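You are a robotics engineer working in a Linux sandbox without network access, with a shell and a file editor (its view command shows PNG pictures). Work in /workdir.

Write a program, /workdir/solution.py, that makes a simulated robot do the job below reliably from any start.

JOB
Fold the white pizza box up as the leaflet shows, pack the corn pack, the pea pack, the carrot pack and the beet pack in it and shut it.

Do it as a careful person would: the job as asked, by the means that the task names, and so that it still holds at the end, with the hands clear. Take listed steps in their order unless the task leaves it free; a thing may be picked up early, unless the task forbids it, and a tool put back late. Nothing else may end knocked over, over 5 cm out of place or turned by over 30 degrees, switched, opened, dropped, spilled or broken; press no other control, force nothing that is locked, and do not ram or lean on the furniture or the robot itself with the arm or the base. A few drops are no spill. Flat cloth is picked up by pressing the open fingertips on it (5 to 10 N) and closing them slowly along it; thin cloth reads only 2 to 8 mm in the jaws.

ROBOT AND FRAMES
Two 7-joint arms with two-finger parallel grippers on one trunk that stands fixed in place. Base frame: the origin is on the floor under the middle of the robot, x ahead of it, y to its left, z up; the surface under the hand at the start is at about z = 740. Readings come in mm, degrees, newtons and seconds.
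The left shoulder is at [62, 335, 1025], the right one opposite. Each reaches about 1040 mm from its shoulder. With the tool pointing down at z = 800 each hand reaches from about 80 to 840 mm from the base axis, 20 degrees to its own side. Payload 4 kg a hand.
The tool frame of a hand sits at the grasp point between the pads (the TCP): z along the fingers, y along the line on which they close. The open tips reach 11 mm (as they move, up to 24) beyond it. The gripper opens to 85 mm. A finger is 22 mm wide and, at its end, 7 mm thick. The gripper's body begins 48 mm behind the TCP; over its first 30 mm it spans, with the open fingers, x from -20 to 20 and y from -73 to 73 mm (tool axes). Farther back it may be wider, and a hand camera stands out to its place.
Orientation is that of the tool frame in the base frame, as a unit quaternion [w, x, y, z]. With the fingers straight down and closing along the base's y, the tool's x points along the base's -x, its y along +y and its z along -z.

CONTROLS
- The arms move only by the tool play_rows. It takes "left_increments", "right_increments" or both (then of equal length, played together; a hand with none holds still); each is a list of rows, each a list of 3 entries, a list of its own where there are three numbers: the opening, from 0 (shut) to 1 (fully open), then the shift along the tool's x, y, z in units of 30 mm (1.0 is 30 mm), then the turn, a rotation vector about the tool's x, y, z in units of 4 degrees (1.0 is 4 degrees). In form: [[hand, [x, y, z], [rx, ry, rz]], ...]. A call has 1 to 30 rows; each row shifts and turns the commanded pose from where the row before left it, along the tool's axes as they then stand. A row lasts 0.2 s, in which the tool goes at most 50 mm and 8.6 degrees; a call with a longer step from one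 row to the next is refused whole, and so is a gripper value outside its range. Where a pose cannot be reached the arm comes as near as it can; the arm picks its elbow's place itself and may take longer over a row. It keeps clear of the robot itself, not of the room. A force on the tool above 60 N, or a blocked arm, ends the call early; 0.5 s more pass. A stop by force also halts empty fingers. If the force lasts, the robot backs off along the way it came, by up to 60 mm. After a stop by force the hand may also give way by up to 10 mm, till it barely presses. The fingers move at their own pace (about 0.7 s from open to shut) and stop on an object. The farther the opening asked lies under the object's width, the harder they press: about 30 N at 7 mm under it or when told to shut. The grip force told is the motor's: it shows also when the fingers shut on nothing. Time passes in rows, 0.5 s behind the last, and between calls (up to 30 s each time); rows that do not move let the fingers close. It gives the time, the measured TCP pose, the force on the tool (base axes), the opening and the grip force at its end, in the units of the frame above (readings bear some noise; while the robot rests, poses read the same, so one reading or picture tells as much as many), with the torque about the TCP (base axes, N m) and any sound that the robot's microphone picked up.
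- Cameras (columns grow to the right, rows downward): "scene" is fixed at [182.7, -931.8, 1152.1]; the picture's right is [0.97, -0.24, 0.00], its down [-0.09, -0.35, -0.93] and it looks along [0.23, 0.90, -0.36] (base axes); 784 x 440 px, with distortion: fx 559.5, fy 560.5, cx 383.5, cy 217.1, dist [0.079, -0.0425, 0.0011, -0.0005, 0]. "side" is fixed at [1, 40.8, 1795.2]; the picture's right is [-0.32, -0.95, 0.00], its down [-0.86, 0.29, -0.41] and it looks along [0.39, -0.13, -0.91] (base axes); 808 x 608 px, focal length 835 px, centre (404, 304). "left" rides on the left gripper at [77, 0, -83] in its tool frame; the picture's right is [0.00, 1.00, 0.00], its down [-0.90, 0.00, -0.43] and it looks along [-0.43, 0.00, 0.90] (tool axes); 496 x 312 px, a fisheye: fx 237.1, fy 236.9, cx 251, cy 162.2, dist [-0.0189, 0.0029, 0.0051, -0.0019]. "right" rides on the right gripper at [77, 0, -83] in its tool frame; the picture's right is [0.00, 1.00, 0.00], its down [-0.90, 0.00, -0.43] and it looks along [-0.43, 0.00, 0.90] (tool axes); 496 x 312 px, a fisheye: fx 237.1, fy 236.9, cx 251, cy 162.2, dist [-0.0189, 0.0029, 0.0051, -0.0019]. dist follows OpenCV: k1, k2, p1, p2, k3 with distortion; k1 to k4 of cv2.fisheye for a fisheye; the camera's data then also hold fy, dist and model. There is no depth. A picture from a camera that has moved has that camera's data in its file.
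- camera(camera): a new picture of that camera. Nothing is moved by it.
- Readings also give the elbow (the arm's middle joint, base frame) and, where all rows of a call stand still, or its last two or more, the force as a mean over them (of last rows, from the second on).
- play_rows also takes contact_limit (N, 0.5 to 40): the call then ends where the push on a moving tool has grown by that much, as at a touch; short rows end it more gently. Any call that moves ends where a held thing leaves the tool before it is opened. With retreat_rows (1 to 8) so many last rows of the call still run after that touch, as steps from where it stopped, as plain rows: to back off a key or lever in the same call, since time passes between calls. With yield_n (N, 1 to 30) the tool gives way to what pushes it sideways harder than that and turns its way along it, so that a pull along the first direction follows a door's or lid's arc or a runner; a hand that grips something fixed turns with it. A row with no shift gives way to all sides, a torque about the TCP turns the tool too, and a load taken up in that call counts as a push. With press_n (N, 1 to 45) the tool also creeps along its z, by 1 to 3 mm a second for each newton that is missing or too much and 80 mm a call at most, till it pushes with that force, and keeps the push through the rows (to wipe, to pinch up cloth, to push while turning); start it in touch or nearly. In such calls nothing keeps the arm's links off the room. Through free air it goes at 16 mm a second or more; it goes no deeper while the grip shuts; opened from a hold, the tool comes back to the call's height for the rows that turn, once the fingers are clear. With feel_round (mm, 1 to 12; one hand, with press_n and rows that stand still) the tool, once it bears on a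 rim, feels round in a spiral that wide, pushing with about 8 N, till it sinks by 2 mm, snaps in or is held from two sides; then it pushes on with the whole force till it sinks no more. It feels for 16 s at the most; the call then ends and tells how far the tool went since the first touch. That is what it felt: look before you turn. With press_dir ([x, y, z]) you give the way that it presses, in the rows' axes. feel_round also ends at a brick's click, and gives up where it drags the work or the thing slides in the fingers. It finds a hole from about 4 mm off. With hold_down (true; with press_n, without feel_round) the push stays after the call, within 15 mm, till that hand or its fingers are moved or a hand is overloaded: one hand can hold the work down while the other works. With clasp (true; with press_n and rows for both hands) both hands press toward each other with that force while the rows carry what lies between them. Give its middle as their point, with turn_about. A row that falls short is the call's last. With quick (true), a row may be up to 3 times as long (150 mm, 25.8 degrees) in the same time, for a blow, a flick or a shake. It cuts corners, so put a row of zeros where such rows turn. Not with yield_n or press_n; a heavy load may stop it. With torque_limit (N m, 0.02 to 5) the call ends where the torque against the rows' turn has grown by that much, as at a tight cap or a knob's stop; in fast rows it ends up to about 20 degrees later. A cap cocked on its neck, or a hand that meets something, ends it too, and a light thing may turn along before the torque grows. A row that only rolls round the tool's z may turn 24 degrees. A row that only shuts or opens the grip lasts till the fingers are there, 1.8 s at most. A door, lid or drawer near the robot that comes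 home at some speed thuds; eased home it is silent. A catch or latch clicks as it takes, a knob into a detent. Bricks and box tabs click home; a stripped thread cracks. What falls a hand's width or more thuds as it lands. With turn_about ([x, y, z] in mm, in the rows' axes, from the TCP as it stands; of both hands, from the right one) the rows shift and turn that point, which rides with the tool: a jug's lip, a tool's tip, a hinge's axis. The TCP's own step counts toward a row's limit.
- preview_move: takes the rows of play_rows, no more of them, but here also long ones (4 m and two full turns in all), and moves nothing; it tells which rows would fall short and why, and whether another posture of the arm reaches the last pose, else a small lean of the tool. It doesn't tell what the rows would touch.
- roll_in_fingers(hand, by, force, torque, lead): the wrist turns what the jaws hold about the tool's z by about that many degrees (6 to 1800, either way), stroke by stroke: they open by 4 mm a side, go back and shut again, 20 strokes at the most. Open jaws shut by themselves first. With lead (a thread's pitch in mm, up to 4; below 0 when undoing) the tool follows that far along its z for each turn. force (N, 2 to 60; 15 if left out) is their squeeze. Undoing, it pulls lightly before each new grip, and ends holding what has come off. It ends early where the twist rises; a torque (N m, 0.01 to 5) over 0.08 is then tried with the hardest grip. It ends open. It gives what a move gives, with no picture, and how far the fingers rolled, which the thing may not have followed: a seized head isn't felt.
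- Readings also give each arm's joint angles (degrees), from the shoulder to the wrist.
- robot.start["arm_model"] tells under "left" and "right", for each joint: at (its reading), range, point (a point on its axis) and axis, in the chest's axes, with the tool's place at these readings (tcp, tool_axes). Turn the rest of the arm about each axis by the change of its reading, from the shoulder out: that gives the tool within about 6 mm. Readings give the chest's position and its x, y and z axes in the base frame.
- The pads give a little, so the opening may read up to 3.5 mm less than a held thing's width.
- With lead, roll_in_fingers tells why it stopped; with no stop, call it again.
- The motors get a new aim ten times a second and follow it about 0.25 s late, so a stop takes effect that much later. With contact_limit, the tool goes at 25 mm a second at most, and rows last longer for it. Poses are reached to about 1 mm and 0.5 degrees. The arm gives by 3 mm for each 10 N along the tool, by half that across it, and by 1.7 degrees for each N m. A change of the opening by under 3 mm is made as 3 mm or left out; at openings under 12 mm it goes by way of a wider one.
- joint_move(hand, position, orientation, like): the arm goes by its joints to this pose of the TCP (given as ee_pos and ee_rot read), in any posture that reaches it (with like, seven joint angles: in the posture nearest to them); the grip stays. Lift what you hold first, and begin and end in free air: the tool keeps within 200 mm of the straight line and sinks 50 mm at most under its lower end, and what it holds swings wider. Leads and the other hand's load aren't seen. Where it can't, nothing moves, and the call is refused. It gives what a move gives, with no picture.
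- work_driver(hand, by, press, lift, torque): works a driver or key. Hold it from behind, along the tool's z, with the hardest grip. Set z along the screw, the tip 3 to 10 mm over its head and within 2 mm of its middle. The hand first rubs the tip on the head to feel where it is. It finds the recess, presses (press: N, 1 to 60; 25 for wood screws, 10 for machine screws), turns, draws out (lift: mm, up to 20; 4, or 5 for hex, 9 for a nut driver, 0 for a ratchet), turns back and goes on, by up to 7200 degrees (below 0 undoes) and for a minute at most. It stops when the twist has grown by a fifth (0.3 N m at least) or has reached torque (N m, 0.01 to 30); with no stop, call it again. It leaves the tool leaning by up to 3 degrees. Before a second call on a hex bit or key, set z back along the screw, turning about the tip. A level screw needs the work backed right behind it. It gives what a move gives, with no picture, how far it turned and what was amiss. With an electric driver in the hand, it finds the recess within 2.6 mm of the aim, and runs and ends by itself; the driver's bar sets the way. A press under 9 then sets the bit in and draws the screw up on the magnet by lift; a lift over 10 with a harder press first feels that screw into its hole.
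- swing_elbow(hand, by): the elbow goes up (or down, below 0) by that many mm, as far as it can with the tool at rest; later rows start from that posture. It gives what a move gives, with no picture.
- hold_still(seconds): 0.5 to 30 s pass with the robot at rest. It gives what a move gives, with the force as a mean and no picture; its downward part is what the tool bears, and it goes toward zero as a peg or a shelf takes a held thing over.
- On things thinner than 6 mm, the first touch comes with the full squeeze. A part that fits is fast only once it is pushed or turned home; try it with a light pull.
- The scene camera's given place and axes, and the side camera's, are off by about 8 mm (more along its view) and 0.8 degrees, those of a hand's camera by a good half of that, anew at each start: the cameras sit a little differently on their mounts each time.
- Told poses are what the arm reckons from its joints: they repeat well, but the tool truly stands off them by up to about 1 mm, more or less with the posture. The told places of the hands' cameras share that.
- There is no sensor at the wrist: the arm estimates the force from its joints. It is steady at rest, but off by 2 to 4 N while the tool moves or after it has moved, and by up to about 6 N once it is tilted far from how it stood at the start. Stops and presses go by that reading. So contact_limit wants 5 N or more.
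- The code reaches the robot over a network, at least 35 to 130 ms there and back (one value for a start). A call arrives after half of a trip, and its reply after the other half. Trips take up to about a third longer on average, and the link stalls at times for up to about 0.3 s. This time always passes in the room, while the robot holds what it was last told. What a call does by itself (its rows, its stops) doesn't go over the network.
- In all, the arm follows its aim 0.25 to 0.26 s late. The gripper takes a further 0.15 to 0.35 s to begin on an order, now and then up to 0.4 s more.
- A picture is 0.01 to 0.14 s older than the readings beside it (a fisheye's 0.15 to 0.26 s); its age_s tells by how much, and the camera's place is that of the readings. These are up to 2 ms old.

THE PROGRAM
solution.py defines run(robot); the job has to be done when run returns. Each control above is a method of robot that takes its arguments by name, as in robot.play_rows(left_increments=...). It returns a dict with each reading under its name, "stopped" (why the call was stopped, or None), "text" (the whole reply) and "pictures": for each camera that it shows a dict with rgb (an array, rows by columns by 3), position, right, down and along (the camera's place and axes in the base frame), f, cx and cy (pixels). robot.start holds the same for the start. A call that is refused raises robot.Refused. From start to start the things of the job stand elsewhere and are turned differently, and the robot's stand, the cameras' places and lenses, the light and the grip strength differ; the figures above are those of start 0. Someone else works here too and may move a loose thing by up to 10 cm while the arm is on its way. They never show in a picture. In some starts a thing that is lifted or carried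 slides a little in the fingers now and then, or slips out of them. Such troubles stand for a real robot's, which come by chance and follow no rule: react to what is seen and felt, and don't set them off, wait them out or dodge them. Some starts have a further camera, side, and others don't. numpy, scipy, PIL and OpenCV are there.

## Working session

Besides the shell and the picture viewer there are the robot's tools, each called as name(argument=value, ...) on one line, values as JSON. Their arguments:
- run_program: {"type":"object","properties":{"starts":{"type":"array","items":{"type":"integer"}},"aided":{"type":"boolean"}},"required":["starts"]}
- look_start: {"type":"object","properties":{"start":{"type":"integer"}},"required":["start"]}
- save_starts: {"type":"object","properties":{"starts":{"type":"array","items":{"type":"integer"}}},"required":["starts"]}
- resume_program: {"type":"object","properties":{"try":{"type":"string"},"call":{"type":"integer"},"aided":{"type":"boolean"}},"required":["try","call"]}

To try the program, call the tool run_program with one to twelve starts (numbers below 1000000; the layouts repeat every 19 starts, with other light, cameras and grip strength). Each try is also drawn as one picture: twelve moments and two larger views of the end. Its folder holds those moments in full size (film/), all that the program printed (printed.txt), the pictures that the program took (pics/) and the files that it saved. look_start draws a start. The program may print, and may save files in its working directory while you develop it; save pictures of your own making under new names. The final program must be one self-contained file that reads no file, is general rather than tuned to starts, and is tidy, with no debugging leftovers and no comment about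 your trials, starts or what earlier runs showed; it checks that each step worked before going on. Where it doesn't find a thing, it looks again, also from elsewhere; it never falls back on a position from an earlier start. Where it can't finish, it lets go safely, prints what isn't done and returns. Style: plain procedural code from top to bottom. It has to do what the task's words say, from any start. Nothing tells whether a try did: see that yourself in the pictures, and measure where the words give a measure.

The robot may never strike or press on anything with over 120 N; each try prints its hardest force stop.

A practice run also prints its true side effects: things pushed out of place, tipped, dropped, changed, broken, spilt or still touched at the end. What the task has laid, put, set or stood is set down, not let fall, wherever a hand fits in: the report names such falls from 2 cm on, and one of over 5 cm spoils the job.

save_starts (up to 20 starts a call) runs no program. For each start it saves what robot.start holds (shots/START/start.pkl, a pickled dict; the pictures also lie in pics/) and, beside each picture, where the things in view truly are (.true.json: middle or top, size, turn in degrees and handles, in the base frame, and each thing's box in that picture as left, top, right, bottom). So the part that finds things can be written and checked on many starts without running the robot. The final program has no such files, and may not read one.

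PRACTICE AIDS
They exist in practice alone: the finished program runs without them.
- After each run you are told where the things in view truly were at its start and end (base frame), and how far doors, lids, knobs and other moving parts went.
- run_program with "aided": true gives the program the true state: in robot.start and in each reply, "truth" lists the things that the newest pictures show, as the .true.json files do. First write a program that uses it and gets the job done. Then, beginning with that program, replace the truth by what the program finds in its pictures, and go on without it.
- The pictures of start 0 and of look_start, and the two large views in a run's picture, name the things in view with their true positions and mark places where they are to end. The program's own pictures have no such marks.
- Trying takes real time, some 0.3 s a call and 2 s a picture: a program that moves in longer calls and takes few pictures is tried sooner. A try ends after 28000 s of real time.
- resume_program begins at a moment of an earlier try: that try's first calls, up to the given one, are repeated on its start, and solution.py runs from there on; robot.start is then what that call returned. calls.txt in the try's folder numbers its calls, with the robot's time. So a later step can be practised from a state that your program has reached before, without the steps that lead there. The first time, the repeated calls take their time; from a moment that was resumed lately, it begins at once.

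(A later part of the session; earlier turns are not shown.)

resume_program(try="075_start250", call=496, aided=true)

```text
start 250: the program ran to its end; ended at 834 s after 28 calls; force stops 0; side effects: carrots pack was dropped, not set down; carrot pack was let fall 6 cm into its place; picture: runs/076_start250/film.png
truly, at the start (base frame, mm): white pizza box middle [442.0, -176.0, 741.0], turned -150.0 degrees; corn pack middle [370.0, 275.0, 753.0], turned -115.0 degrees; white pizza box inside top [442.0, -177.0, 743.0], turned -150.0 degrees; pea pack middle [333.0, 207.0, 753.0], turned -120.0 degrees; carrot pack middle [455.0, 230.0, 753.0], turned -122.0 degrees; beet pack middle [418.0, 161.0, 753.0], turned -116.0 degrees; white pizza box left front ear middle [478.0, -25.0, 741.0], turned to -0.0 degrees (shut 90.0, open 0.0); white pizza box front wall middle [386.0, -79.0, 741.0], turned to -0.0 degrees (shut 90.0, open 0.0); white pizza box wall top middle [372.0, -54.0, 741.0], turned to -0.0 degrees (shut 90.0, open 0.0); white pizza box left side middle [534.0, -123.0, 741.0], turned to -0.0 degrees (shut 90.0, open 0.0); white pizza box inner wall middle [358.0, -30.0, 741.0], turned to 0.0 degrees (shut 90.0, open 0.0); white pizza box right front ear middle [293.0, -131.0, 741.0], turned to -0.0 degrees (shut 90.0, open 0.0); white pizza box right side middle [349.0, -229.0, 741.0], turned to -0.0 degrees (shut 90.0, open 0.0); white pizza box left back ear middle [589.0, -219.0, 741.0], turned to 0.0 degrees (shut 90.0, open 0.0); white pizza box back wall middle [497.0, -273.0, 741.0], turned to -0.0 degrees (shut 90.0, open 0.0); box folding leaflet middle [750.0, -150.0, 873.0], turned -76.0 degrees
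truly, at the end (base frame, mm): white pizza box middle [423.0, -41.0, 741.0], turned 179.0 degrees; corn pack middle [391.0, -71.0, 752.0], turned -90.0 degrees; white pizza box inside top [423.0, -43.0, 743.0], turned 179.0 degrees; pea pack middle [459.0, -72.0, 752.0], turned -91.0 degrees; carrot pack middle [448.0, 206.0, 753.0], turned -110.0 degrees; beet pack middle [413.0, 148.0, 753.0], turned -116.0 degrees; white pizza box lid flap middle [421.0, -288.0, 900.0], turned to 55.2 degrees (shut 90.0, open 0.0); white pizza box right lid wing middle [347.0, -217.0, 844.0], turned to 96.2 degrees (shut 90.0, open 0.0); white pizza box lid middle [422.0, -228.0, 827.0], turned to -0.2 degrees (shut 90.0, open 0.0); pack tray middle [394.0, 218.0, 745.0], turned -118.0 degrees; white pizza box left lid wing middle [496.0, -219.0, 844.0], turned to 97.5 degrees (shut 90.0, open 0.0); white pizza box wall top middle [424.0, 43.0, 792.0], turned to 89.6 degrees (shut 90.0, open 0.0); white pizza box front wall middle [424.0, 46.0, 767.0], turned to 89.4 degrees (shut 90.0, open 0.0); white pizza box left front ear middle [477.0, 42.0, 767.0], turned to 89.6 degrees (shut 90.0, open 0.0); white pizza box inner wall middle [424.0, 39.0, 767.0], turned to 89.6 degrees (shut 90.0, open 0.0); white pizza box right front ear middle [372.0, 43.0, 767.0], turned to 89.6 degrees (shut 90.0, open 0.0)
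truly, parts that move: white pizza box left front ear turns from 90 (shut) to 0 (open) degrees: -0 at the start, -13.7 to 157.3 on the way, 89.6 at the end; white pizza box front wall turns from 90 (shut) to 0 (open) degrees: -0 at the start, -0 to 91.8 on the way, 89.4 at the end; white pizza box wall top turns from 90 (shut) to 0 (open) degrees: -0 at the start, -0 to 95.3 on the way, 89.6 at the end; white pizza box left side turns from 90 (shut) to 0 (open) degrees: -0 at the start, -0 to 141.1 on the way, 89.8 at the end; white pizza box inner wall turns from 90 (shut) to 0 (open) degrees: 0 at the start, 0 to 121.6 on the way, 89.6 at the end; white pizza box right front ear turns from 90 (shut) to 0 (open) degrees: -0 at the start, -14.1 to 156.5 on the way, 89.6 at the end; white pizza box right side turns from 90 (shut) to 0 (open) degrees: -0 at the start, -0 to 141.3 on the way, 89.8 at the end; white pizza box left back ear turns from 90 (shut) to 0 (open) degrees: 0 at the start, -13.7 to 157.4 on the way, 88.4 at the end
down 1
```

```bash
cd /workdir && ./lg 250 | cut -c1-130 | tail -50
```

```text
500 805s run:7 NS=90 FFE=90 NFE=90 FRW=89 WT=90 IW=90 FW=98 NW=96 FLAP=55 box=423,-41/179/t0 corn=391,-71,752/-90/0 pea =459,-72,7
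501 807s seek_pack:4 L tip 16,-240,199 F -1,1,1 w84.7  
  PACK 0 carrot pack 445.6,207.3/70 s0.87 err -2.4,1.3/0 
503 811s approach_pack:13 L tip -18,-249,81 F 0,-1,1 w66.0  
  PACK 1 carrot pack 445.4,206.6/71 s0.87 err -2.6,0.6/1 
505 813s run:13 L tip -18,-248,44 F -1,0,1 w54.1  
506 815s run:14 L tip -19,-248,22 F -0,-0,4 w54.1  STOP stopped in row 7 (left hand): the force on the tool changed by as much as 
507 816s run:17 L tip -19,-248,22 F -1,0,3 w54.1  
508 817s run:17 L tip -18,-248,22 F -1,1,4 w54.1 beet=417,161,753/-116/0 
509 817s run:17 L tip -18,-248,22 F -0,1,4 w54.1  
510 818s run:20 L tip -18,-248,22 F -0,-0,5 w60.5 beet=416,159,753/-116/0 
beet=416,158,753/-116/0
512 819s run:20 L tip -18,-248,22 F 0,-1,5 w66.3 beet=415,156,753/-116/0 
514 820s run:20 L tip -18,-248,22 F -0,-1,6 w72.8 beet=415,153,753/-116/0 
516 822s run:20 L tip -18,-248,22 F -0,-0,7 w78.5 beet=414,151,753/-116/0 
518 824s run:20 L tip -18,-248,21 F -0,-1,5 w84.7 beet=413,148,753/-116/0 
520 824s run:21 L tip -18,-248,50 F -1,-0,-0 w84.3  
521 826s run:13 L tip -18,-248,44 F -1,-0,0 w54.4  
522 828s run:14 L tip -18,-248,9 F -1,0,1 w54.4  
## down 1
523 829s let_go:10 R tip 12,235,269 F 1,-1,-2 w85.3  
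524 834s let_go:10 L tip -18,-248,180 F -0,1,-1 w54.4  
```

```bash
cd /workdir && cat mk && cat rc && wc -l dev/*.py && cat dev/p3_steps.py
```

```text
#!/bin/bash
# ./mk -> dev build with logging ; ./mk final -> clean ; ./mk extra.py -> dev + extra
cd /workdir/dev; cat p0_head.py p1_motion.py p2_vision.py p2b_track.py p3_steps.py > ../solution.py
[ "$1" = final ] || cat dbg.py $1 >> ../solution.py
cd ..; python3 -c "exec(open('solution.py').read())"; wc -l solution.py
#!/usr/bin/env python3
# ./rc RUN CALL 'code' : builds a resume program for a CLEAN run (needs aided): box from truth, mounts refitted offline
import sys,os,subprocess,textwrap
run_,n,code=sys.argv[1],int(sys.argv[2]),sys.argv[3]
exec(open('/workdir/dev/off.py').read())
p=f'/workdir/runs/{run_}/'; cache=f'/tmp/mounts_{run_}.pkl'
if not os.path.exists(cache):
    fs=sorted((f for f in glob.glob(p+'pics/*.png') if '/000_' not in f),key=lambda f:int(f.split('/')[-1].split('_')[0]))[:9]
    P=[dict(prepare(cam.load(f)),camera=f.split('_')[-1][:-4]) for f in fs]
    b=search_box(P[:3],dict.fromkeys(PANELS,0)|dict(x=420,y=-130,yaw=180,down='base'),np.inf,180)
    pickle.dump(fit_box(P,b,cameras=CAMERAS,spans=(20,10,5,3))[1],open(cache,'wb'))
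m={k:v.tolist() for k,v in pickle.load(open(cache,'rb')).items()}
open('/workdir/dev/_rs.py','w').write(f'''
def run(robot):
    state.robot, state.reading = robot, robot.start
    D.ncall = {n}; absorb(robot.start)
    state.command, state.clicks, state.locked = {{}}, 2, True
    state.mounts = {{k: np.array(v) for k, v in {m!r}.items()}}
    look(*CAMERAS)
    state.box = true_box() | dict.fromkeys(TRAY + ['near back ear', 'far back ear'], 89.5) | {{'back wall': 41, 'lid': 0, 'flap': 55, 'near wing': 96, 'far wing': 96}}
    call('hold_still', seconds=0.5)
    state.command = {{h: measured(h) for h in HANDS}}
    state.spot = SPOT = dict(x=420, y=-45, yaw=180)
'''+textwrap.indent(code,'    ')+'\n')
subprocess.run(['/workdir/mk','_rs.py'])
    24 dev/_rs.py
    21 dev/_x.py
    26 dev/arm.py
    19 dev/cam.py
    80 dev/dbg.py
    31 dev/e1.py
    36 dev/e2.py
   104 dev/e3.py
    36 dev/e4.py
    19 dev/e5.py
     4 dev/e6.py
    16 dev/e7.py
    27 dev/e8.py
    20 dev/lay.py
   106 dev/lib0.py
   185 dev/lib1.py
    39 dev/mock.py
    26 dev/off.py
   123 dev/p0_head.py
   170 dev/p1_motion.py
   176 dev/p2_vision.py
   200 dev/p2b_track.py
   569 dev/p3_before_nudge.py
   601 dev/p3_steps.py
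  1149 dev/sol_042.py
  1162 dev/sol_043.py
  1166 dev/sol_044.py
  1204 dev/sol_058_dev.py
  1337 dev/sol_069_dev.py
  1262 dev/sol_final_a.py
  1261 dev/sol_final_b.py
  1270 dev/sol_final_c.py
   188 dev/steps.py
   188 dev/steps_ok033.py
    23 dev/tbeet.py
    22 dev/tcol.py
     8 dev/tcol2.py
    15 dev/tedge.py
    25 dev/tedge2.py
    15 dev/tid.py
    12 dev/tin.py
    14 dev/tlabel.py
     8 dev/tlid.py
    11 dev/tlow.py
    33 dev/tsp.py
    16 dev/tv1.py
    18 dev/tv2.py
    13 dev/tv3.py
    16 dev/tv4.py
    14 dev/tv5.py
     9 dev/tv6.py
 13117 total


# ---------------------------------------------------------------- getting ready

def survey_pose(hand, heading, height, lean=0):
    side = np.array([*polar(1, heading), 0])
    middle = from_box(75 * V)[1] + (160 if hand == 'left' else -160)
    return Pose([420, middle, TABLE + height] - 15 * side, tool(side, -side, lean), 85)


def overview():
    """Takes both hands high over the table and returns what all cameras see from there."""
    for hand in HANDS:
        position, rotation, opening = state.command[hand]
        inboard = np.clip(position, [0, -450, TABLE + 260], [450, 260, 2000])
        go(hand, Pose(np.r_[position[:2], inboard[2]], rotation, opening), Pose(inboard, rotation, opening))
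    rightward = state.command['right'].position[1] > survey_pose('right', 0, 0).position[1]
    for hand in HANDS[::-1] if rightward else HANDS:
        swing(hand, survey_pose(hand, 0, 280, 12), UPRIGHT[hand])
    play({hand: [state.command[hand]._replace(opening=85)] for hand in HANDS})
    return look(*CAMERAS)


def survey():
    """Finds the flat blank, and from several views of it the true mount of each camera."""
    for _ in range(3):
        state.mounts = dict.fromkeys(CAMERAS, np.zeros(6))
        pictures = overview()
        box = search_box(pictures, state.box, np.inf, 180)
        for view in ((-85, 150), (0, 130, 20), (80, 150)):
            play({hand: path(hand, [survey_pose(hand, *view)]) for hand in HANDS}, rest=2)
            pictures += look(*HANDS)
        box, mounts, misses = fit_box(pictures, box, cameras=CAMERAS, spans=(20, 10, 5, 3))
        if np.sum(misses < 1) > 800 and all(fits(picture, box, mounts[picture['camera']]) for picture in pictures):
            state.box, state.mounts = box, mounts
            return
    raise Trouble('the blank is not to be found')


def rock_onto_base():
    """Takes the box that has stayed lying on its back by one side and sets it down on its base."""
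    def at(tip, opening, height=30):
        return place(turn(U, -tip) @ [81.5, -90, height] + 86.6 * V, tool(V, V, tip - 25), opening)

    locate('back wall')
    tipped = state.box['back wall']
    travel({'left': at(tipped, 40)}, height=200)
    grip('left', 0)
    go('left', at(tipped / 2, 0), at(0, 0), twist_step=3)
    grip('left', 40)
    go('left', at(0, 40, 130), rest=2)
    locate()
    if state.box['down'] != 'base':
        raise Trouble('the box still lies on its back')


def drag(points):
    """With the hands on their points of the box, turns it and then shifts it: done apart, both slip less."""
    middle = np.mean(list(points.values()), axis=0)
    stations = [dict(zip('xy', from_box(middle) - turn(Z, yaw) @ middle), yaw=yaw)
                for yaw in np.linspace(state.box['yaw'], state.spot['yaw'], 4)]
    poses = {hand: [] for hand in points}
    for station in [*stations, state.spot]:
        state.box = state.box | station
        for hand, point in points.items():
            poses[hand].append(place(point, tool(-U), 0))
    play({hand: path(hand, poses[hand], step=8, twist_step=4) for hand in points})


def slide_box(u=0):
    """Slides the box to the free spot that was chosen; once its front wall is locked, by that wall at `u`."""
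    def over(height):
        return {hand: place(point + height * Z, tool(-U), opening) for hand, point in points.items()}

    opening = 40 if state.locked else 0
    for _ in range(8):
        if state.locked:
            points = {'left': [u, -83.3, 28]}
        else:
            points = {'left': [0, -45, 0], 'right': [np.clip(from_box(240 * V)[0] - 400, -55, 0), 240, 0]}
        if distance(state.box, state.spot) < 10:
            return
        travel(over(110))
        if locate() > 12 or distance(state.box, state.spot) < 10:
            continue
        play({hand: path(hand, [pose], step=5) for hand, pose in over(10).items()}, contact_limit=9)
        if state.reading['stopped']:
            u = np.copysign(56, -u)
            continue
        play({hand: path(hand, [pose], step=5) for hand, pose in over(-2).items()})
        grip('left', 0)
        drag({hand: point - 2 * Z for hand, point in points.items()})
        grip('left', opening)
        travel({hand: shifted(hand, 110 * Z) for hand in points}, height=0)
        locate()
    if distance(state.box, state.spot) > 30:
        raise Trouble('the box cannot be slid to its working place')


# ---------------------------------------------------------------- folding

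def check_place(*creases):
    if locate(*creases) > 25 or distance(state.box, state.spot) > 45:
        raise Trouble('the box has been moved')


def hold(hand, u, v, push, brace=0):
    """Holds the card down with the shut fingers of one hand, leaning away from the other hand.

    A raised lid is taken down to the table, which rocks the box onto its back, and kept there hand over hand.
    """
    away = -1 if hand == 'left' else 1
    other = 'right' if hand == 'left' else 'left'

    def at(height, slope=0):
        return place([u, *polar(v - 86.6, slope) + (86.6, height)], tool(V, away * V, 25), 0, (11 * away, 0))

    slope = 0
    if state.box['down'] == 'base':
        slope = state.box['back wall']
        travel({other: place([0, v - 205 * away, 130], tool(V), 85)})
    travel({hand: at(100, slope)})
    check_place()
    travel({hand: at(8, slope)}, height=0)
    if slope:
        go(hand, at(8, slope / 2), at(8), step=12, rest=2)
        state.box.update({'down': 'lid', 'back wall': slope - 5})
    go(hand, at(-4), step=6)
    press(hand, push)
    if brace:
        go(hand, shifted(hand, brace * U))


def tries(hand, view, name, least):
    """Counts the tries at a crease, until the cameras show that it stays bent by `least`."""
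    for count in range(6):
        travel({hand: view}, height=105)
        if locate(name) > 15:
            raise Trouble('the box has been moved')
        if state.box[name] >= least:
            return
        if count < 5:
            yield count
    raise Trouble(f'the {name} does not stay folded')


def crease_poses(hinge, out):
    """Poses of a hand whose outer finger works across a crease, by that fingertip's place from the crease."""
    def at(spot, tilt, opening=85):
        return place_finger(hinge + spot[0] * out + spot[1] * Z, tool(V if out[0] else -U, out, tilt), opening, out)
    return at


def pry(hand, at, out, length, push):
    """Presses a finger's pad against the edge of a flat panel and lifts it by friction. Tells if it came up."""
    travel({hand: at((length + 7, 10), 3)}, height=105)
    travel({hand: at((length + 7, 4), 3)}, height=0)
    if force(hand)[2] > 7:
        raise Trouble('something lies in the way of the finger')
    idle = force(hand) @ out
    radius = length - 0.6 * push
    go(hand, at((length + 7, -2), 3), at((radius, -2), 3), step=4)
    missing = push - (force(hand) @ out - idle)
    if missing > 1.5:
        radius -= 0.6 * missing
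        go(hand, at((radius, -2), 3), step=4)
    for angles, step in (((6, 12, 18), 2), ((24, 30, 36), 2), ((42, 48, 54), 4)):
        go(hand, *[at(polar(radius - min(3, a / 6), a), max(3, a / 3 - 3)) for a in angles], step=step)
    return force(hand) @ out - idle > 3


def fold_up(hand, name, v, peak, least):
    """Bends a side or a wing well past upright, so that it springs back to about upright."""
    piece = PANELS[name]
    at = crease_poses(piece.hinge * piece.out + v * V, piece.out)
    radius = piece.length - 9
    for count in tries(hand, place(65 * piece.out + [0, v, 115], tool(V), 85), name, least):
        if state.box[name] > 25:
            travel({hand: at((piece.length + 7, 15), 15)}, height=105)
        elif not pry(hand, at, piece.out, piece.length, 12 + count):
            continue
        go(hand, at(polar(radius - 5, 60), 22), at(polar(radius - 6, 73), 20), step=6)
        state.box[name] = 70
        locate()
        go(hand, at(polar(radius + 2, 72), 15), step=8)
        grip(hand, 24)
        go(hand, *[at(polar(radius, a), 20, 24) for a in np.linspace(120, peak, 5)], step=8)
        call('hold_still', seconds=10)
        go(hand, *[at(polar(radius, a), 10, 24) for a in (130, 110, 90, 70)], at((18, 75), 10, 24), step=15)


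def turn_ear_in(hand, side, end):
    """Sweeps an ear round its upright crease, low down where it does not tip the side over."""
    s, e = (1 if side == 'near' else -1), (1 if end == 'back' else -1)

    def at(angle, height=None):
        cos, sin = polar(1, angle)
        radius, gap = np.interp(angle, [30, 90], [50, 44]), CARD / 2 + 7 * abs(cos) + 11 * abs(sin)
        lean = np.interp(angle, [-30, 15], [12, 0]) if (side, end) == ('near', 'back') else 0
        return place([s * (84 - radius * sin + gap * cos), e * (83 + radius * cos + gap * sin),
                      height or np.interp(angle, [30, 90], [11, 22])], tool(V, -V, lean), 0)

    for _ in tries(hand, place([60 * s, 90 * e, 105], tool(V), 0), f'{side} {end} ear', 76):
        travel({hand: at(-30)}, height=105)
        go(hand, *map(at, (-15, 0, 15, 30, 45, *np.linspace(60, 158, 7))), step=12, rest=10)
        go(hand, *map(at, np.linspace(158, 75, 4)), at(75, 80), step=20)


def square_side(hand, side):
    """Pushes a side upright again after the work on its ears has pulled it outward."""
    s = 1 if side == 'near' else -1
    travel({hand: place([115 * s, -30, 30], tool(V), 0)}, height=105)
    go(hand, place([91 * s, -30, 30], tool(V), 0), step=8, rest=3)
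    go(hand, place([110 * s, -30, 30], tool(V), 0), step=8)


def fold_sides():
    hold('right', -12, 40, 45, brace=3)
    fold_up('left', 'near side', -30, 146, 72)
    hold('left', 12, -35, 45, brace=-3)
    fold_up('right', 'far side', 35, 146, 72)


def fold_back_ears():
    hold('left', 0, -35, 30)
    for side in ('far', 'near'):
        turn_ear_in('right', side, 'back')


def fold_front_ears():
    hold('right', 0, 35, 30)
    for side in ('far', 'near'):
        turn_ear_in('left', side, 'front')
        square_side('left', side)


def raise_front_wall():
    """Bends the inner wall until its edge stands off the table, then lifts the whole wall by that edge."""
    at, lift = crease_poses(-141 * V, -V), crease_poses(-86.7 * V, -V)
    for count in tries('left', place([0, -150, 130], tool(-U), 85), 'front wall', 25):
        if not pry('left', at, -V, 49.5, 8 + count):
            continue
        go('left', at(polar(48, 45), 10), at(polar(48, 30), 10), at((58, 12), 15), at((56, 2), 20), step=12)
        arc = [lift(spot, 20) for spot in ((86, 2), (81, 19), (72, 36), (50, 61), (26, 74), (0, 78), (-14, 77))]
        go('left', *arc, step=10, rest=10)
        go('left', *arc[5:2:-1], lift((80, 60), 20), lift((85, 110), 5), step=20)
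        state.box['inner wall'] = 14


def roll_inner_wall():
    """With the front wall between the fingers, rolls the inner wall over the ears and down inside."""
    def at(v, z, tilt, opening=46):
        return place_finger([-50, v, z], tool(-U, -V, tilt), opening, V)

    swing('left', at(-175, 130, 45), LEANING)
    go('left', at(-175, 66, 45), rest=3)
    go('left', at(-135, 66, 45), at(-100, 78, 45), at(-66, 79, 45), step=12)
    go('left', at(-56, 73, 45), at(-51.5, 62, 40), at(-51, 50, 35), step=5, twist_step=3)
    # The jaws rise as they close, so that their friction lifts the tabs clear of the base.
    for pose in ((-53.5, 39, 20, 37), (-60, 31, 8, 28), (-74, 32, 0, 18), (-78.3, 34, 0, 10)):
        go('left', at(*pose), step=5, twist_step=3)
    call('hold_still', seconds=3)
    go('left', at(-78.3, 22, 0, 10), step=2)


def press_tabs_home():
    """While the left hand keeps the rolled wall together, the right one presses it down into its slots."""
    def at(height):
        return place([62, -79, height], tool(V, V, 22), 0)

    travel({'right': at(70)}, height=100)
    go('right', at(54), step=6)
    press('right', 35)
    for push in (35, 45, 45, 50):
        if state.clicks >= 2:
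            break
        # The pinch brings the tabs over their slots, but it also brakes the wall until it is let go.
        press('right', 20)
        grip('left', 0, rest=2)
        press('right', push)
        grip('left', 16, rest=8)
    press('right', 48)
    grip('left', 40, rest=12)
    go('right', at(80))
    travel({'right': place([0, 130, 130], tool(V), 85)})
    go('left', place([-50, -83, 120], tool(-U), 40))
    swing('left', place([0, -83, 130], tool(-U), 40), UPRIGHT['left'])


def fold_front_wall():
    hold('right', 0, 35, 30)
    raise_front_wall()
    roll_inner_wall()
    press_tabs_home()
    if not state.clicks:
        raise Trouble('the tabs of the front wall have not clicked home')
    state.box.update(dict.fromkeys(TRAY, 89.5))
    state.locked = True


def under_lid(wall, lid, along):
    """The point `along` the lid's outer face, with back wall and lid bent by these angles."""
    return np.r_[0, (86.6, 0) + polar(50.4, wall) + polar(along, wall + lid)]


def raise_back_wall(seconds):
    """Pushes back wall and lid upright. If they lie too low for that, the box is first tipped forward."""
    def on_wall(opening, height=28, tip=0):
        return place(turn(U, tip) @ [0, 4.8, height] - 88.1 * V, tool(-U, -V, tip), opening)

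    def under(wall, lid, along):
        return place(under_lid(wall, lid, along), tool(V, V, np.interp(wall, [60, 90], [50, 35])), 0, (-11, 0))

    travel({'left': on_wall(40, 130), 'right': place([0, 320, 250], tool(-U), 85)})
    check_place('back wall')
    travel({'left': on_wall(40, 38)}, height=0)
    go('left', on_wall(40, 29), step=5)
    grip('left', 0)
    travel({'right': under(10, 8, 260)}, height=200)
    tip = 20 if state.box['back wall'] < 20 else 0
    go('left', on_wall(0, tip=tip), twist_step=3)
    go('right', under(10, 5, 155), step=20)
    go('left', on_wall(0), twist_step=3)
    stroke = ((18, 12, 145), (30, 15, 145), (48, 15, 130), (64, 14, 90), (78, 10, 60), (89, 8, 40))
    go('right', *[under(*bend) for bend in stroke], step=20)
    call('hold_still', seconds=seconds)
    go('right', under(70, 8, 70), under(50, 8, 130), under(30, 5, 145), under(15, 0, 155), under(15, 0, 260), step=30)
    grip('left', 40)
    travel({'left': on_wall(40, 130), 'right': place([0, 320, 250], tool(-U), 85)}, height=200)
    check_place('back wall')
    if state.box['back wall'] < 15:
        raise Trouble('the back wall has not come up')


def fold_flap():
    """Leaves the flap short of square: its spring against the front wall is what keeps the lid shut."""
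    piece = PANELS['flap']
    at = crease_poses(piece.hinge * V - 35 * U, V)
    for count in tries('right', place([-35, 330, 115], tool(-U), 85), 'flap', 45):
        if state.box['flap'] > 25:
            travel({'right': at((piece.length + 7, 10), 15)}, height=105)
        elif not pry('right', at, V, piece.length, 12 + count):
            continue
        go('right', at(polar(29, 62), 20), *[at(polar(33, a), 15) for a in (75, 85, 100)], step=8)
        call('hold_still', seconds=5)
        go('right', *[at(polar(33, a), 30) for a in (80, 60, 40)], at((45, 70), 20), step=12)


def fold_wings_and_flap():
    hold('right', -15, 280, 45, brace=3)
    fold_up('left', 'near wing', 208, 160, 87)
    hold('left', 25, 178, 45, brace=-3)
    fold_up('right', 'far wing', 255, 160, 87)
    fold_flap()


# ---------------------------------------------------------------- packing and shutting

def over_pack(pack, height, opening):
    """The left hand across a pack's narrow side, with its tips `height` over the pack's underside.

    Close to the shoulder the hand leans outward, as the elbow does not fold far enough to keep it upright.
    """
    outward = (pack.top - LEFT_SHOULDER) * [1, 1, 0]
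    lean = max(0, 255 - np.linalg.norm(outward)) / 6
    rotation = tool([*polar(1, wrap(pack.yaw + 90, 180)), 0], outward, lean)
    return Pose(pack.top + (height - PACK[2]) * Z - tip_reach(PACK[0]) * rotation[:, 2], rotation, opening)


def slot_of(name):
    """The pack as it is to lie in the box."""
    return Pack(from_box([*SLOTS[name], CARD + PACK[2]]), state.box['yaw'] + 90)


def gap_to(pack):
    """The way from the box's walls to the middle of the pack; zero for a pack inside them."""
    offset = pack.top[:2] - [state.box['x'], state.box['y']]
    return offset - np.clip(offset, -86, 86)


def make_room(pack):
    """Slides the box away from a pack that lies too close to its walls for the hand. Tells if it had to."""
    gap = gap_to(pack)
    if not 0 < np.linalg.norm(gap) < 58:
        return False
    x, y = gap - 75 * unit(gap) + [state.box['x'], state.box['y']]
    state.spot = dict(state.spot, x=x, y=y)
    slide_box(np.copysign(56, pack.top[0] - state.box['x']))
    return True


def lay_flat(name, pack):
    """Takes a pack that stands on its edge by its faces, stands it between the rows and tips it into its own."""
    u, v = SLOTS[name]

    def at(ahead, height, opening):
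        return place([u, np.sign(v) * ahead - 3, height], tool(-U), opening)

    travel({'left': over_pack(pack, 70, 34)})
    go('left', over_pack(pack, 32, 34), step=5, contact_limit=8)
    grip('left', PACK[2] - 4)
    if abs(width('left') - PACK[2]) > 3:
        raise Trouble(f'the {name} is not between the fingers')
    travel({'left': at(0, 95, PACK[2] - 4)})
    go('left', at(0, 32, PACK[2] - 4), step=5, contact_limit=8)
    grip('left', 34)
    travel({'left': at(-28, 75, 0)}, height=100)
    go('left', at(-28, 42, 0), at(10, 42, 0), step=4, contact_limit=8)


def approach_pack(name):
    """Brings the left hand over the pack, lying flat and with room round it, and returns it as seen from there.

    Where glare spoils the close view, two views from afar that agree will do.
    """
    earlier = None
    for far, close in ((210, 75), (260, 110), (170, 140), (235, 90), (190, 120)):
        pack = seek_pack(name, far)
        if not pack or make_room(pack):
            continue
        if pack.on_edge:
            lay_flat(name, pack)
            continue
        travel({'left': over_pack(pack, close, 66)}, height=100)
        closer = measure_pack(name, pack)
        if closer or (earlier and np.linalg.norm(pack.top - earlier.top) < 4):
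            return closer or pack
        earlier = pack
    raise Trouble(f'the {name} is not to be found')


def carry_in(name, pack):
    u, v = SLOTS[name]

    def at(height):
        # In the front row the inner finger first has to get past the pack behind it.
        forward = 4 if v < 0 and height > 15 else 0
        return place([u, v - forward, height], tool(-U), PACK[0])._replace(opening=PACK[0] - 4)

    for opening in (66, 54):
        travel({'left': over_pack(pack, 50, opening)}, height=0)
        go('left', over_pack(pack, 5, opening), step=5, contact_limit=8)
        if not state.reading['stopped']:
            break
    grip('left', PACK[0] - 4)
    if not -3 < width('left') - PACK[0] < 6:
        grip('left', opening)
        raise Trouble(f'the {name} is not between the fingers')
    for _ in range(4):
        travel({'left': at(75)}, height=95)
        if width('left') < PACK[0] - 3:
            raise Trouble(f'the {name} has slipped out')
        if locate() < 10:
            go('left', at(70), at(18), at(15), at(10.5), step=5, contact_limit=8)
            if measured('left').position[2] < at(20).position[2]:
                break
    else:
        raise Trouble(f'the {name} does not get down to its place')
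    grip('left', width('left') + 6)


def slide_home(pack, slot):
    """Slides a pack that lies in the box already to its place, with the shut fingers on its top."""
    start = over_pack(pack, PACK[2] + 3, 0)
    travel({'left': start._replace(position=start.position + 50 * Z)}, height=0)
    go('left', start, step=4, contact_limit=6)
    press('left', 5)
    position, rotation, _ = state.command['left']
    end = Pose(position + slot.top - pack.top, turn(Z, wrap(slot.yaw - pack.yaw, 180)) @ rotation, 0)
    go('left', end, step=3, twist_step=4, rest=2)


def lies_in_place(name):
    (u, v), slot = SLOTS[name], slot_of(name)
    for view in ([u + 20, v, 110], [u + 80, v, 110], [u + 40, v - 60, 170]):
        travel({'left': place(view, tool(-U), 85)}, height=0)
        pack = measure_pack(name, slot)
        if pack and np.all(abs(pack.top - slot.top)[:2] < (6, 9)) and abs(wrap(pack.yaw - slot.yaw, 180)) < 8:
            return True
    return False


def put_pack_in(name):
    pack = approach_pack(name)
    if gap_to(pack).any():
        carry_in(name, pack)
    else:
        slide_home(pack, slot_of(name))
    go('left', shifted('left', 65 * Z), step=15)
    if not lies_in_place(name):
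        raise Trouble(f'the {name} does not lie in its place')


def check_packs():
    check_place()
    for name in SLOTS:
        if not lies_in_place(name):
            put_pack_in(name)


def shut_lid():
    """The right hand's two fingers bring back wall and lid over, and the left hand tucks the flap in."""
    def lead(v, z, lean):
        return place_finger([0, v, z], tool(-U, -V, lean), 0, V, back=True)

    def fork(v, z, lean, side):
        return place_finger([0, v, z], tool(-U, V, lean), 85, side)

    travel({'left': place([0, -130, 130], tool(-U), 0)})
    swing('left', lead(-125, 130, 40), LEANING)
    travel({'right': place([0, 320, 250], tool(-U), 85)})
    travel({'left': lead(-15, 110, 40)})
    check_place()
    go('right', place([0, 390, 200], tool(-U), 85))
    go('left', lead(-115, 100, 40), lead(-110, 44, 48))
    go('left', lead(-89, 44, 48), step=10)
    travel({'right': fork(320, 66, 38, -V)}, height=130)
    go('right', *[fork(*under_lid(wall, 0, 145)[1:], 38, -V) for wall in (20, 32, 44, 56)], step=20)
    go('right', fork(120, 66, 38, -V), fork(80, 66, 36, -V), step=12)
    go('right', fork(57, 76, 34, -V), fork(34, 81, 32, -V), fork(88, 38, 31, V), step=10)
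    sprung_back = state.box = state.box | {'back wall': 56, 'lid': 50, 'flap': 64}
    go('left', lead(-120, 44, 48), lead(-125, 105, 25), lead(-98, 103, 25), step=20)
    go('left', lead(-88, 93, 25), lead(-78, 88, 25), lead(-66, 88, 25), step=5)
    leans = np.arange(30, 12, -1)
    tuck = zip(np.interp(leans, [13, 18], [-82, -66]), np.interp(leans, [20, 31], [60, 88]))
    play({'left': [lead(v, z, 25) for v, z in tuck], 'right': [fork(88, 38, lean, V) for lean in leans]})
    go('left', lead(-100, 64, 25), lead(-100, 95, 20), lead(-55, 95, 20), step=15)
    go('left', lead(-55, 52, 20), step=6, rest=15, contact_limit=25)
    ajar = measured('left').position[2] > lead(-55, 59, 20).position[2]
    go('right', fork(110, 45, 15, V), fork(160, 130, 10, V), step=15)
    go('left', lead(-55, 95, 20), lead(-130, 130, 30), step=15)
    state.box = sprung_back | {'back wall': 88, 'lid': 93, 'flap': 87}
    locate('lid', pictures=overview())
    if ajar or state.box['back wall'] + state.box['lid'] < 165:
        state.box = sprung_back
        raise Trouble('the lid does not stay down')


# ---------------------------------------------------------------- the job

def let_go():
    """Sets down a pack that is still held, frees the card and draws both hands back."""
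    if PACK[0] - 3 < width('left') and state.command['left'].opening == PACK[0] - 4:
        go('left', shifted('left', (TABLE + 28 - state.command['left'].position[2]) * Z), step=5, contact_limit=6)
    for hand in HANDS:
        if width(hand) > state.command[hand].opening + 1.5:
            grip(hand, min(85, width(hand) + 15))
    for hand in sorted(HANDS, key=lambda hand: -state.command[hand].position[2]):
        position, rotation, opening = state.command[hand]
        back = max(0, TABLE + 200 - position[2])
        go(hand, Pose(position - back * rotation[:, 2], rotation, opening), step=8)


def do_step(work, preferred, afresh):
    """Does one step. After a mishap it looks at the whole table again and starts that step over."""
    for attempt in range(4):
        try:
            if attempt or afresh or state.box['down'] != 'base':
                let_go()
                pictures = overview()
                locate(pictures=pictures)
                state.spot = choose_spot(pictures, preferred)
                if state.box['down'] != 'base':
                    rock_onto_base()
                slide_box()
            return work()
        except (Trouble, state.robot.Refused) as trouble:
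            print('Setback:', trouble)
    raise Trouble('it went wrong again and again')


def run(robot):
    state.robot, state.reading = robot, robot.start
    state.command, state.clicks, state.locked = {}, 0, False
    state.command = {hand: measured(hand) for hand in HANDS}
    blank_spot, tray_spot, lid_spot = (dict(x=x, y=y, yaw=180) for x, y in ((420, -130), (430, -120), (420, -45)))
    state.box = dict.fromkeys(PANELS, 0) | blank_spot | {'down': 'base'}
    steps = [('fold the sides up', fold_sides, blank_spot),
             ('turn the back ears in', fold_back_ears, tray_spot),
             ('turn the front ears in', fold_front_ears, tray_spot),
             ('fold and lock the front wall', fold_front_wall, tray_spot),
             ('fold the back wall up', partial(raise_back_wall, 0.5), lid_spot),
             ('fold the wings and the flap', fold_wings_and_flap, lid_spot),
             ('stand the lid up', partial(raise_back_wall, 20), lid_spot),
             *[(f'pack the {name}', partial(put_pack_in, name), lid_spot) for name in SLOTS],
             ('make sure that all packs are in', check_packs, lid_spot),
             ('shut the lid', shut_lid, lid_spot)]
    try:
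        survey()
        last_spot = None
        while steps:
            _, work, spot = steps[0]
            do_step(work, spot, afresh=spot is not last_spot)
            last_spot = steps.pop(0)[2]
        print('The box is folded, packed and shut.')
    except (Trouble, robot.Refused) as trouble:
        print(f'Giving up: {trouble}. Not done:', ', '.join(step[0] for step in steps))
    try:
        let_go()
    except (Trouble, robot.Refused) as trouble:
        print('The hands are not clear:', trouble)
```

```bash
cd /workdir && cat dev/p0_head.py dev/p1_motion.py
```

```text
"""Folds the pizza box, packs the four vegetable packs in it and shuts it.

Lengths are in mm, angles in degrees, forces in N. Most places are given in the box frame: its
origin is on the table under the middle of the box's base, v points toward the lid, z up, and u
across, toward the robot once the blank has been slid to its working place.
"""
import re
from collections import namedtuple
from functools import partial
from types import SimpleNamespace

import cv2
import numpy as np
from scipy.optimize import least_squares
from scipy.spatial.transform import Rotation

U, V, Z = np.eye(3)
HANDS = ('left', 'right')
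TABLE = 740.0
CARD = 2.8
CAMERAS = ('left', 'right', 'scene')
PACK = (47, 61, 18)
SLOTS = {'corn pack': (34, 31), 'pea pack': (-34, 31), 'carrot pack': (34, -29), 'beet pack': (-34, -29)}

Pose = namedtuple('Pose', 'position rotation opening')
Pack = namedtuple('Pack', 'top yaw score on_edge', defaults=(0, False))
state = SimpleNamespace()


class Trouble(Exception):
    """A step did not go as it should."""


# ---------------------------------------------------------------- geometry

def unit(vector):
    return np.asarray(vector, float) / np.linalg.norm(vector)


def turn(axis, angle):
    return Rotation.from_rotvec(unit(axis) * np.radians(angle)).as_matrix()


def polar(radius, angle):
    return radius * np.array([np.cos(np.radians(angle)), np.sin(np.radians(angle))])


def wrap(angle, period=360):
    return (angle + period / 2) % period - period / 2


def panel(parent, out, hinge, corners):
    """A piece of the blank that is creased to its parent at `hinge` mm along `out`."""
    corners = np.array(corners, float)
    if cv2.contourArea(corners.astype(np.float32), True) < 0:
        corners = corners[::-1]
    rim, tangents = [], []
    for a, b in zip(corners, np.roll(corners, -1, axis=0)):
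        count = int(np.linalg.norm(b - a) // 5) + 1
        rim += [[*(a + (b - a) * (i + 0.5) / count), 0] for i in range(count)]
        tangents += [unit([*(b - a), 0])] * count
    rim, normals = np.array(rim), np.cross(tangents, Z)
    sides = np.unique(normals, axis=0)
    bounds = np.c_[sides, (rim @ sides.T).max(axis=0)]
    return SimpleNamespace(parent=parent, out=out, hinge=hinge, length=(rim @ out).max() - hinge, rim=rim,
                           tangents=np.array(tangents), normals=normals, bounds=bounds)


def cut_blank():
    def both_halves(*half):
        return [*half, *[(-u, v) for u, v in half[::-1]]]

    panels = {
        'base': panel(None, V, 0, both_halves((81.5, -86.7), (81.5, 86.6))),
        'front wall': panel('base', -V, 86.7, both_halves((81.5, -86.7), (81.5, -136.5))),
        'wall top': panel('front wall', -V, 136.5, both_halves((78.7, -136.5), (78.7, -143.4))),
        'inner wall': panel('wall top', -V, 143.4, both_halves(
            (78.7, -143.4), (75.8, -191.4), (61, -191.4), (61, -194.4), (28, -194.4), (28, -191.4))),
        'back wall': panel('base', V, 86.6, both_halves((81.5, 86.6), (81.5, 137))),
        'lid': panel('back wall', V, 137, both_halves((76.7, 137), (76.7, 299.5))),
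        'flap': panel('lid', V, 299.5, both_halves((72, 299.5), (60.2, 340.4)))}
    for name, s in (('near', 1), ('far', -1)):
        side = [(81.5, -83.1), (131.7, -83.1), (131.7, 83.1), (81.5, 83.1)]
        ear = [(84.5, 83.1), (129.2, 83.1), (129.2, 122.5), (119.2, 142.3), (84.5, 142.3)]
        wing = [(76.7, 143.5), (86, 146), (92.5, 150.5), (100.7, 159), (109, 172), (118.2, 189.5), (118.2, 276.3),
                (76.7, 292.6)]
        panels[name + ' side'] = panel('base', s * U, 81.5, np.multiply(side, [s, 1]))
        panels[name + ' back ear'] = panel(name + ' side', V, 83.1, np.multiply(ear, [s, 1]))
        panels[name + ' front ear'] = panel(name + ' side', -V, 83.1, np.multiply(ear, [s, -1]))
        panels[name + ' wing'] = panel('lid', s * U, 76.7, np.multiply(wing, [s, 1]))
    return panels


def on_panel(piece, points):
    return np.all(points @ piece.bounds[:, :3].T < piece.bounds[:, 3], axis=1)


def cut_rims(panels):
    """For the rim points of all panels, whether they lie on a cut edge and not on a crease."""
    beyond = np.vstack([piece.rim + piece.normals for piece in panels.values()])
    return ~np.any([on_panel(piece, beyond) for piece in panels.values()], axis=0)


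PANELS = cut_blank()
CUT = cut_rims(PANELS)
TRAY = [name for name in PANELS if re.search('side|front|wall top|inner', name)]


def panel_frames(box):
    """For each panel the rotation and shift that take it from the flat blank to the base frame.

    `box` holds x, y and yaw of the box frame, the panel that is 'down' on the table and, under each
    panel's name, the angle of its crease.
    """
    frames = {'base': (np.eye(3), np.zeros(3))}
    for name, piece in PANELS.items():
        if piece.parent:
            rotation, shift = frames[piece.parent]
            folded = rotation @ turn([piece.out[1], -piece.out[0], 0], box[name])
            frames[name] = (folded, shift + (rotation - folded) @ piece.out * piece.hinge)
    laid = turn(Z, box['yaw']) @ frames[box['down']][0].T
    origin = [box['x'], box['y'], TABLE + CARD / 2] - laid @ frames[box['down']][1]
    return {name: (laid @ rotation, laid @ shift + origin) for name, (rotation, shift) in frames.items()}


# ---------------------------------------------------------------- poses of the hands

def tool(camera_side, lean_to=U, lean=0):
    """The tool's axes with the fingers down, the camera on one side and the wrist leaning over."""
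    return turn(np.cross(Z, lean_to), lean) @ np.column_stack([camera_side, np.cross(camera_side, Z), -Z])


def tip_reach(opening):
    """How far the fingertips stand beyond the TCP."""
    return np.interp(opening, [0, 20, 30, 40, 50, 60, 70, 85], [24, 24, 23.4, 22.5, 21, 18.9, 16.2, 11])


def from_box(point):
    return turn(Z, state.box['yaw']) @ point + [state.box['x'], state.box['y'], TABLE]


def place(point, rotation, opening, offset=(0, 0)):
    """The pose that has the fingertips, or the spot `offset` beside their middle, at a point of the box frame."""
    rotation = turn(Z, state.box['yaw']) @ rotation
    return Pose(from_box(point) - rotation @ [*offset, tip_reach(opening)], rotation, opening)


def place_finger(point, rotation, opening, side, back=False):
    """The pose that has the tip of the finger on `side` at the point, with its pad or with its back."""
    return place(point, rotation, opening, (0, np.sign(rotation[:, 1] @ side) * (opening / 2 + 7 * back)))


# ---------------------------------------------------------------- moving the arms

UPRIGHT = {'left': [35, 20, 0, 95, 0, 65, -35], 'right': [5, 15, 0, 100, 0, 65, -5]}
LEANING = [15, 30, 0, 130, -85, 40, 60]
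WRIST_STOP = {'left': -245, 'right': -160}
LEFT_SHOULDER = np.array([62, 335, 1025])


def call(control, **arguments):
    reply = getattr(state.robot, control)(**arguments)
    if 'left_ee_pos' in reply:
        state.reading = reply
    state.clicks += ''.join(re.findall('heard:.*', reply['text'])).count('click')
    return reply


def width(hand):
    return state.reading[hand + '_gripper_width']


def force(hand):
    """The force on the tool, in the box frame."""
    return state.reading[hand + '_ft_force'] @ turn(Z, state.box['yaw'])


def measured(hand):
    opening = state.command[hand].opening if hand in state.command else np.clip(width(hand), 0, 85)
    rotation = Rotation.from_quat(np.roll(state.reading[hand + '_ee_rot'], -1)).as_matrix()
    return Pose(np.array(state.reading[hand + '_ee_pos'], float), rotation, opening)


def shifted(hand, by):
    """The hand's commanded pose, moved along the box frame's axes."""
    pose = state.command[hand]
    return pose._replace(position=pose.position + turn(Z, state.box['yaw']) @ by)


def row_to(hand, pose):
    """The row that takes the commanded pose to `pose`, or as far toward it as one row may."""
    position, rotation, _ = state.command[hand]
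    shift = (pose.position - position) @ rotation
    twist = Rotation.from_matrix(rotation.T @ pose.rotation).as_rotvec()
    share = 1 / max(1, np.linalg.norm(shift) / 49, np.degrees(np.linalg.norm(twist)) / 8.5)
    shift, twist = share * shift, share * twist
    state.command[hand] = Pose(position + rotation @ shift, rotation @ Rotation.from_rotvec(twist).as_matrix(),
                               pose.opening)
    return [float(pose.opening / 85), (shift / 30).tolist(), (np.degrees(twist) / 4).tolist()]


def path(hand, poses, step=45, twist_step=8):
    """The poses, one for each row, that lead from the commanded pose through `poses`."""
    steps = []
    for start, end in zip([state.command[hand], *poses], poses):
        shift = end.position - start.position
        twist = Rotation.from_matrix(start.rotation.T @ end.rotation).as_rotvec()
        count = int(np.ceil(max(1, np.linalg.norm(shift) / step, np.degrees(np.linalg.norm(twist)) / twist_step)))
        for share in np.arange(1, count + 1) / count:
            rotation = start.rotation @ Rotation.from_rotvec(share * twist).as_matrix()
            steps.append(Pose(start.position + share * shift, rotation, end.opening))
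    return steps


def play(paths, rest=0, **limits):
    """Plays each hand's path and `rest` still rows. With a limit given, a stop is an ordinary end."""
    count = max(map(len, paths.values())) + rest
    paths = {hand: steps + steps[-1:] * (count - len(steps)) for hand, steps in paths.items()}
    while count > 0:
        rows = {hand + '_increments': [row_to(hand, pose) for pose in steps[:30]] for hand, steps in paths.items()}
        reply, played = call('play_rows', **rows, **limits), min(30, count)
        short = dict(re.findall(r'(left|right) hand out of reach.*?row (\d+)', reply['text']))
        if reply['stopped']:
            # A stop takes the command from both hands, so a hand that was pressing has to be sent there again.
            paths = {hand: paths.get(hand, [state.command[hand]] * count) for hand in HANDS}
            state.command = {hand: measured(hand) for hand in HANDS}
            if limits:
                return
            if 'left the tool' not in reply['stopped']:
                raise Trouble('the arm was stopped: ' + reply['stopped'])
            row = re.search(r'row (\d+)', reply['stopped'])
            played = max(1, int(row.group(1)) - 1) if row else played
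            paths, count = {hand: steps + steps[-1:] for hand, steps in paths.items()}, count + 1
        elif short:
            played = min(map(int, short.values()))
            for hand, steps in paths.items():
                state.command[hand] = measured(hand) if hand in short else steps[played - 1]
                if np.linalg.norm(state.command[hand].position - steps[played - 1].position) > 15:
                    raise Trouble(f'the {hand} arm is at the end of its reach')
        paths, count = {hand: steps[played:] for hand, steps in paths.items()}, count - played


def go(hand, *poses, step=45, twist_step=8, **options):
    play({hand: path(hand, poses, step, twist_step)}, **options)


def grip(hand, opening, rest=0):
    go(hand, state.command[hand]._replace(opening=opening), rest=rest)


def wrist_angle(hand, rotation):
    """The heading of the tool's camera side, counted from where the wrist runs into its stop."""
    side = rotation[:, 0] + rotation[2, 0] * (rotation[:, 2] - Z) / (1 - rotation[2, 2])
    return (np.degrees(np.arctan2(side[1], side[0])) - WRIST_STOP[hand]) % 360


def route(hand, goal, height):
    """The path up to `height`, across and down to the goal, with the wrist turning the way that it can."""
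    start = state.command[hand]
    up, over = (pose._replace(position=np.maximum(pose.position, [-np.inf, -np.inf, TABLE + height]))
                for pose in (start, goal))
    first, last = wrist_angle(hand, start.rotation), wrist_angle(hand, goal.rotation)
    between = [Pose(up.position + share * (over.position - up.position),
                    tool([*polar(1, WRIST_STOP[hand] + first + share * (last - first)), 0]), goal.opening)
               for share in np.linspace(0, 1, int(abs(last - first) // 80) + 2)[1:-1]]
    return path(hand, [up, *between, over, goal])


def travel(goals, height=120):
    """Takes the hands through free air to their goals and lets them come to rest there."""
    play({hand: route(hand, goal, height) for hand, goal in goals.items()}, rest=2)
    for hand, goal in goals.items():
        state.command[hand] = measured(hand)
        if np.linalg.norm(state.command[hand].position - goal.position) > 5:
            raise Trouble(f'the {hand} hand does not get where it should')


def swing(hand, pose, posture):
    """Takes the hand to the pose with its arm in the given posture."""
    orientation = np.roll(Rotation.from_matrix(pose.rotation).as_quat(), 1)
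    call('joint_move', hand=hand, position=pose.position.tolist(), orientation=orientation.tolist(), like=posture)
    state.command[hand] = measured(hand)


def press(hand, push):
    """Lowers the command of a hand that is in touch until it bears down with `push`."""
    for _ in range(3):
        felt = force(hand)[2]
        if abs(felt - push) < 0.1 * push:
            return
        sag = measured(hand).position[2] - state.command[hand].position[2]
        give = np.clip(sag / felt, 0.3, 0.6) if felt > 4 else 0.3
        go(hand, shifted(hand, -Z * give * (push - felt)), step=5)
```

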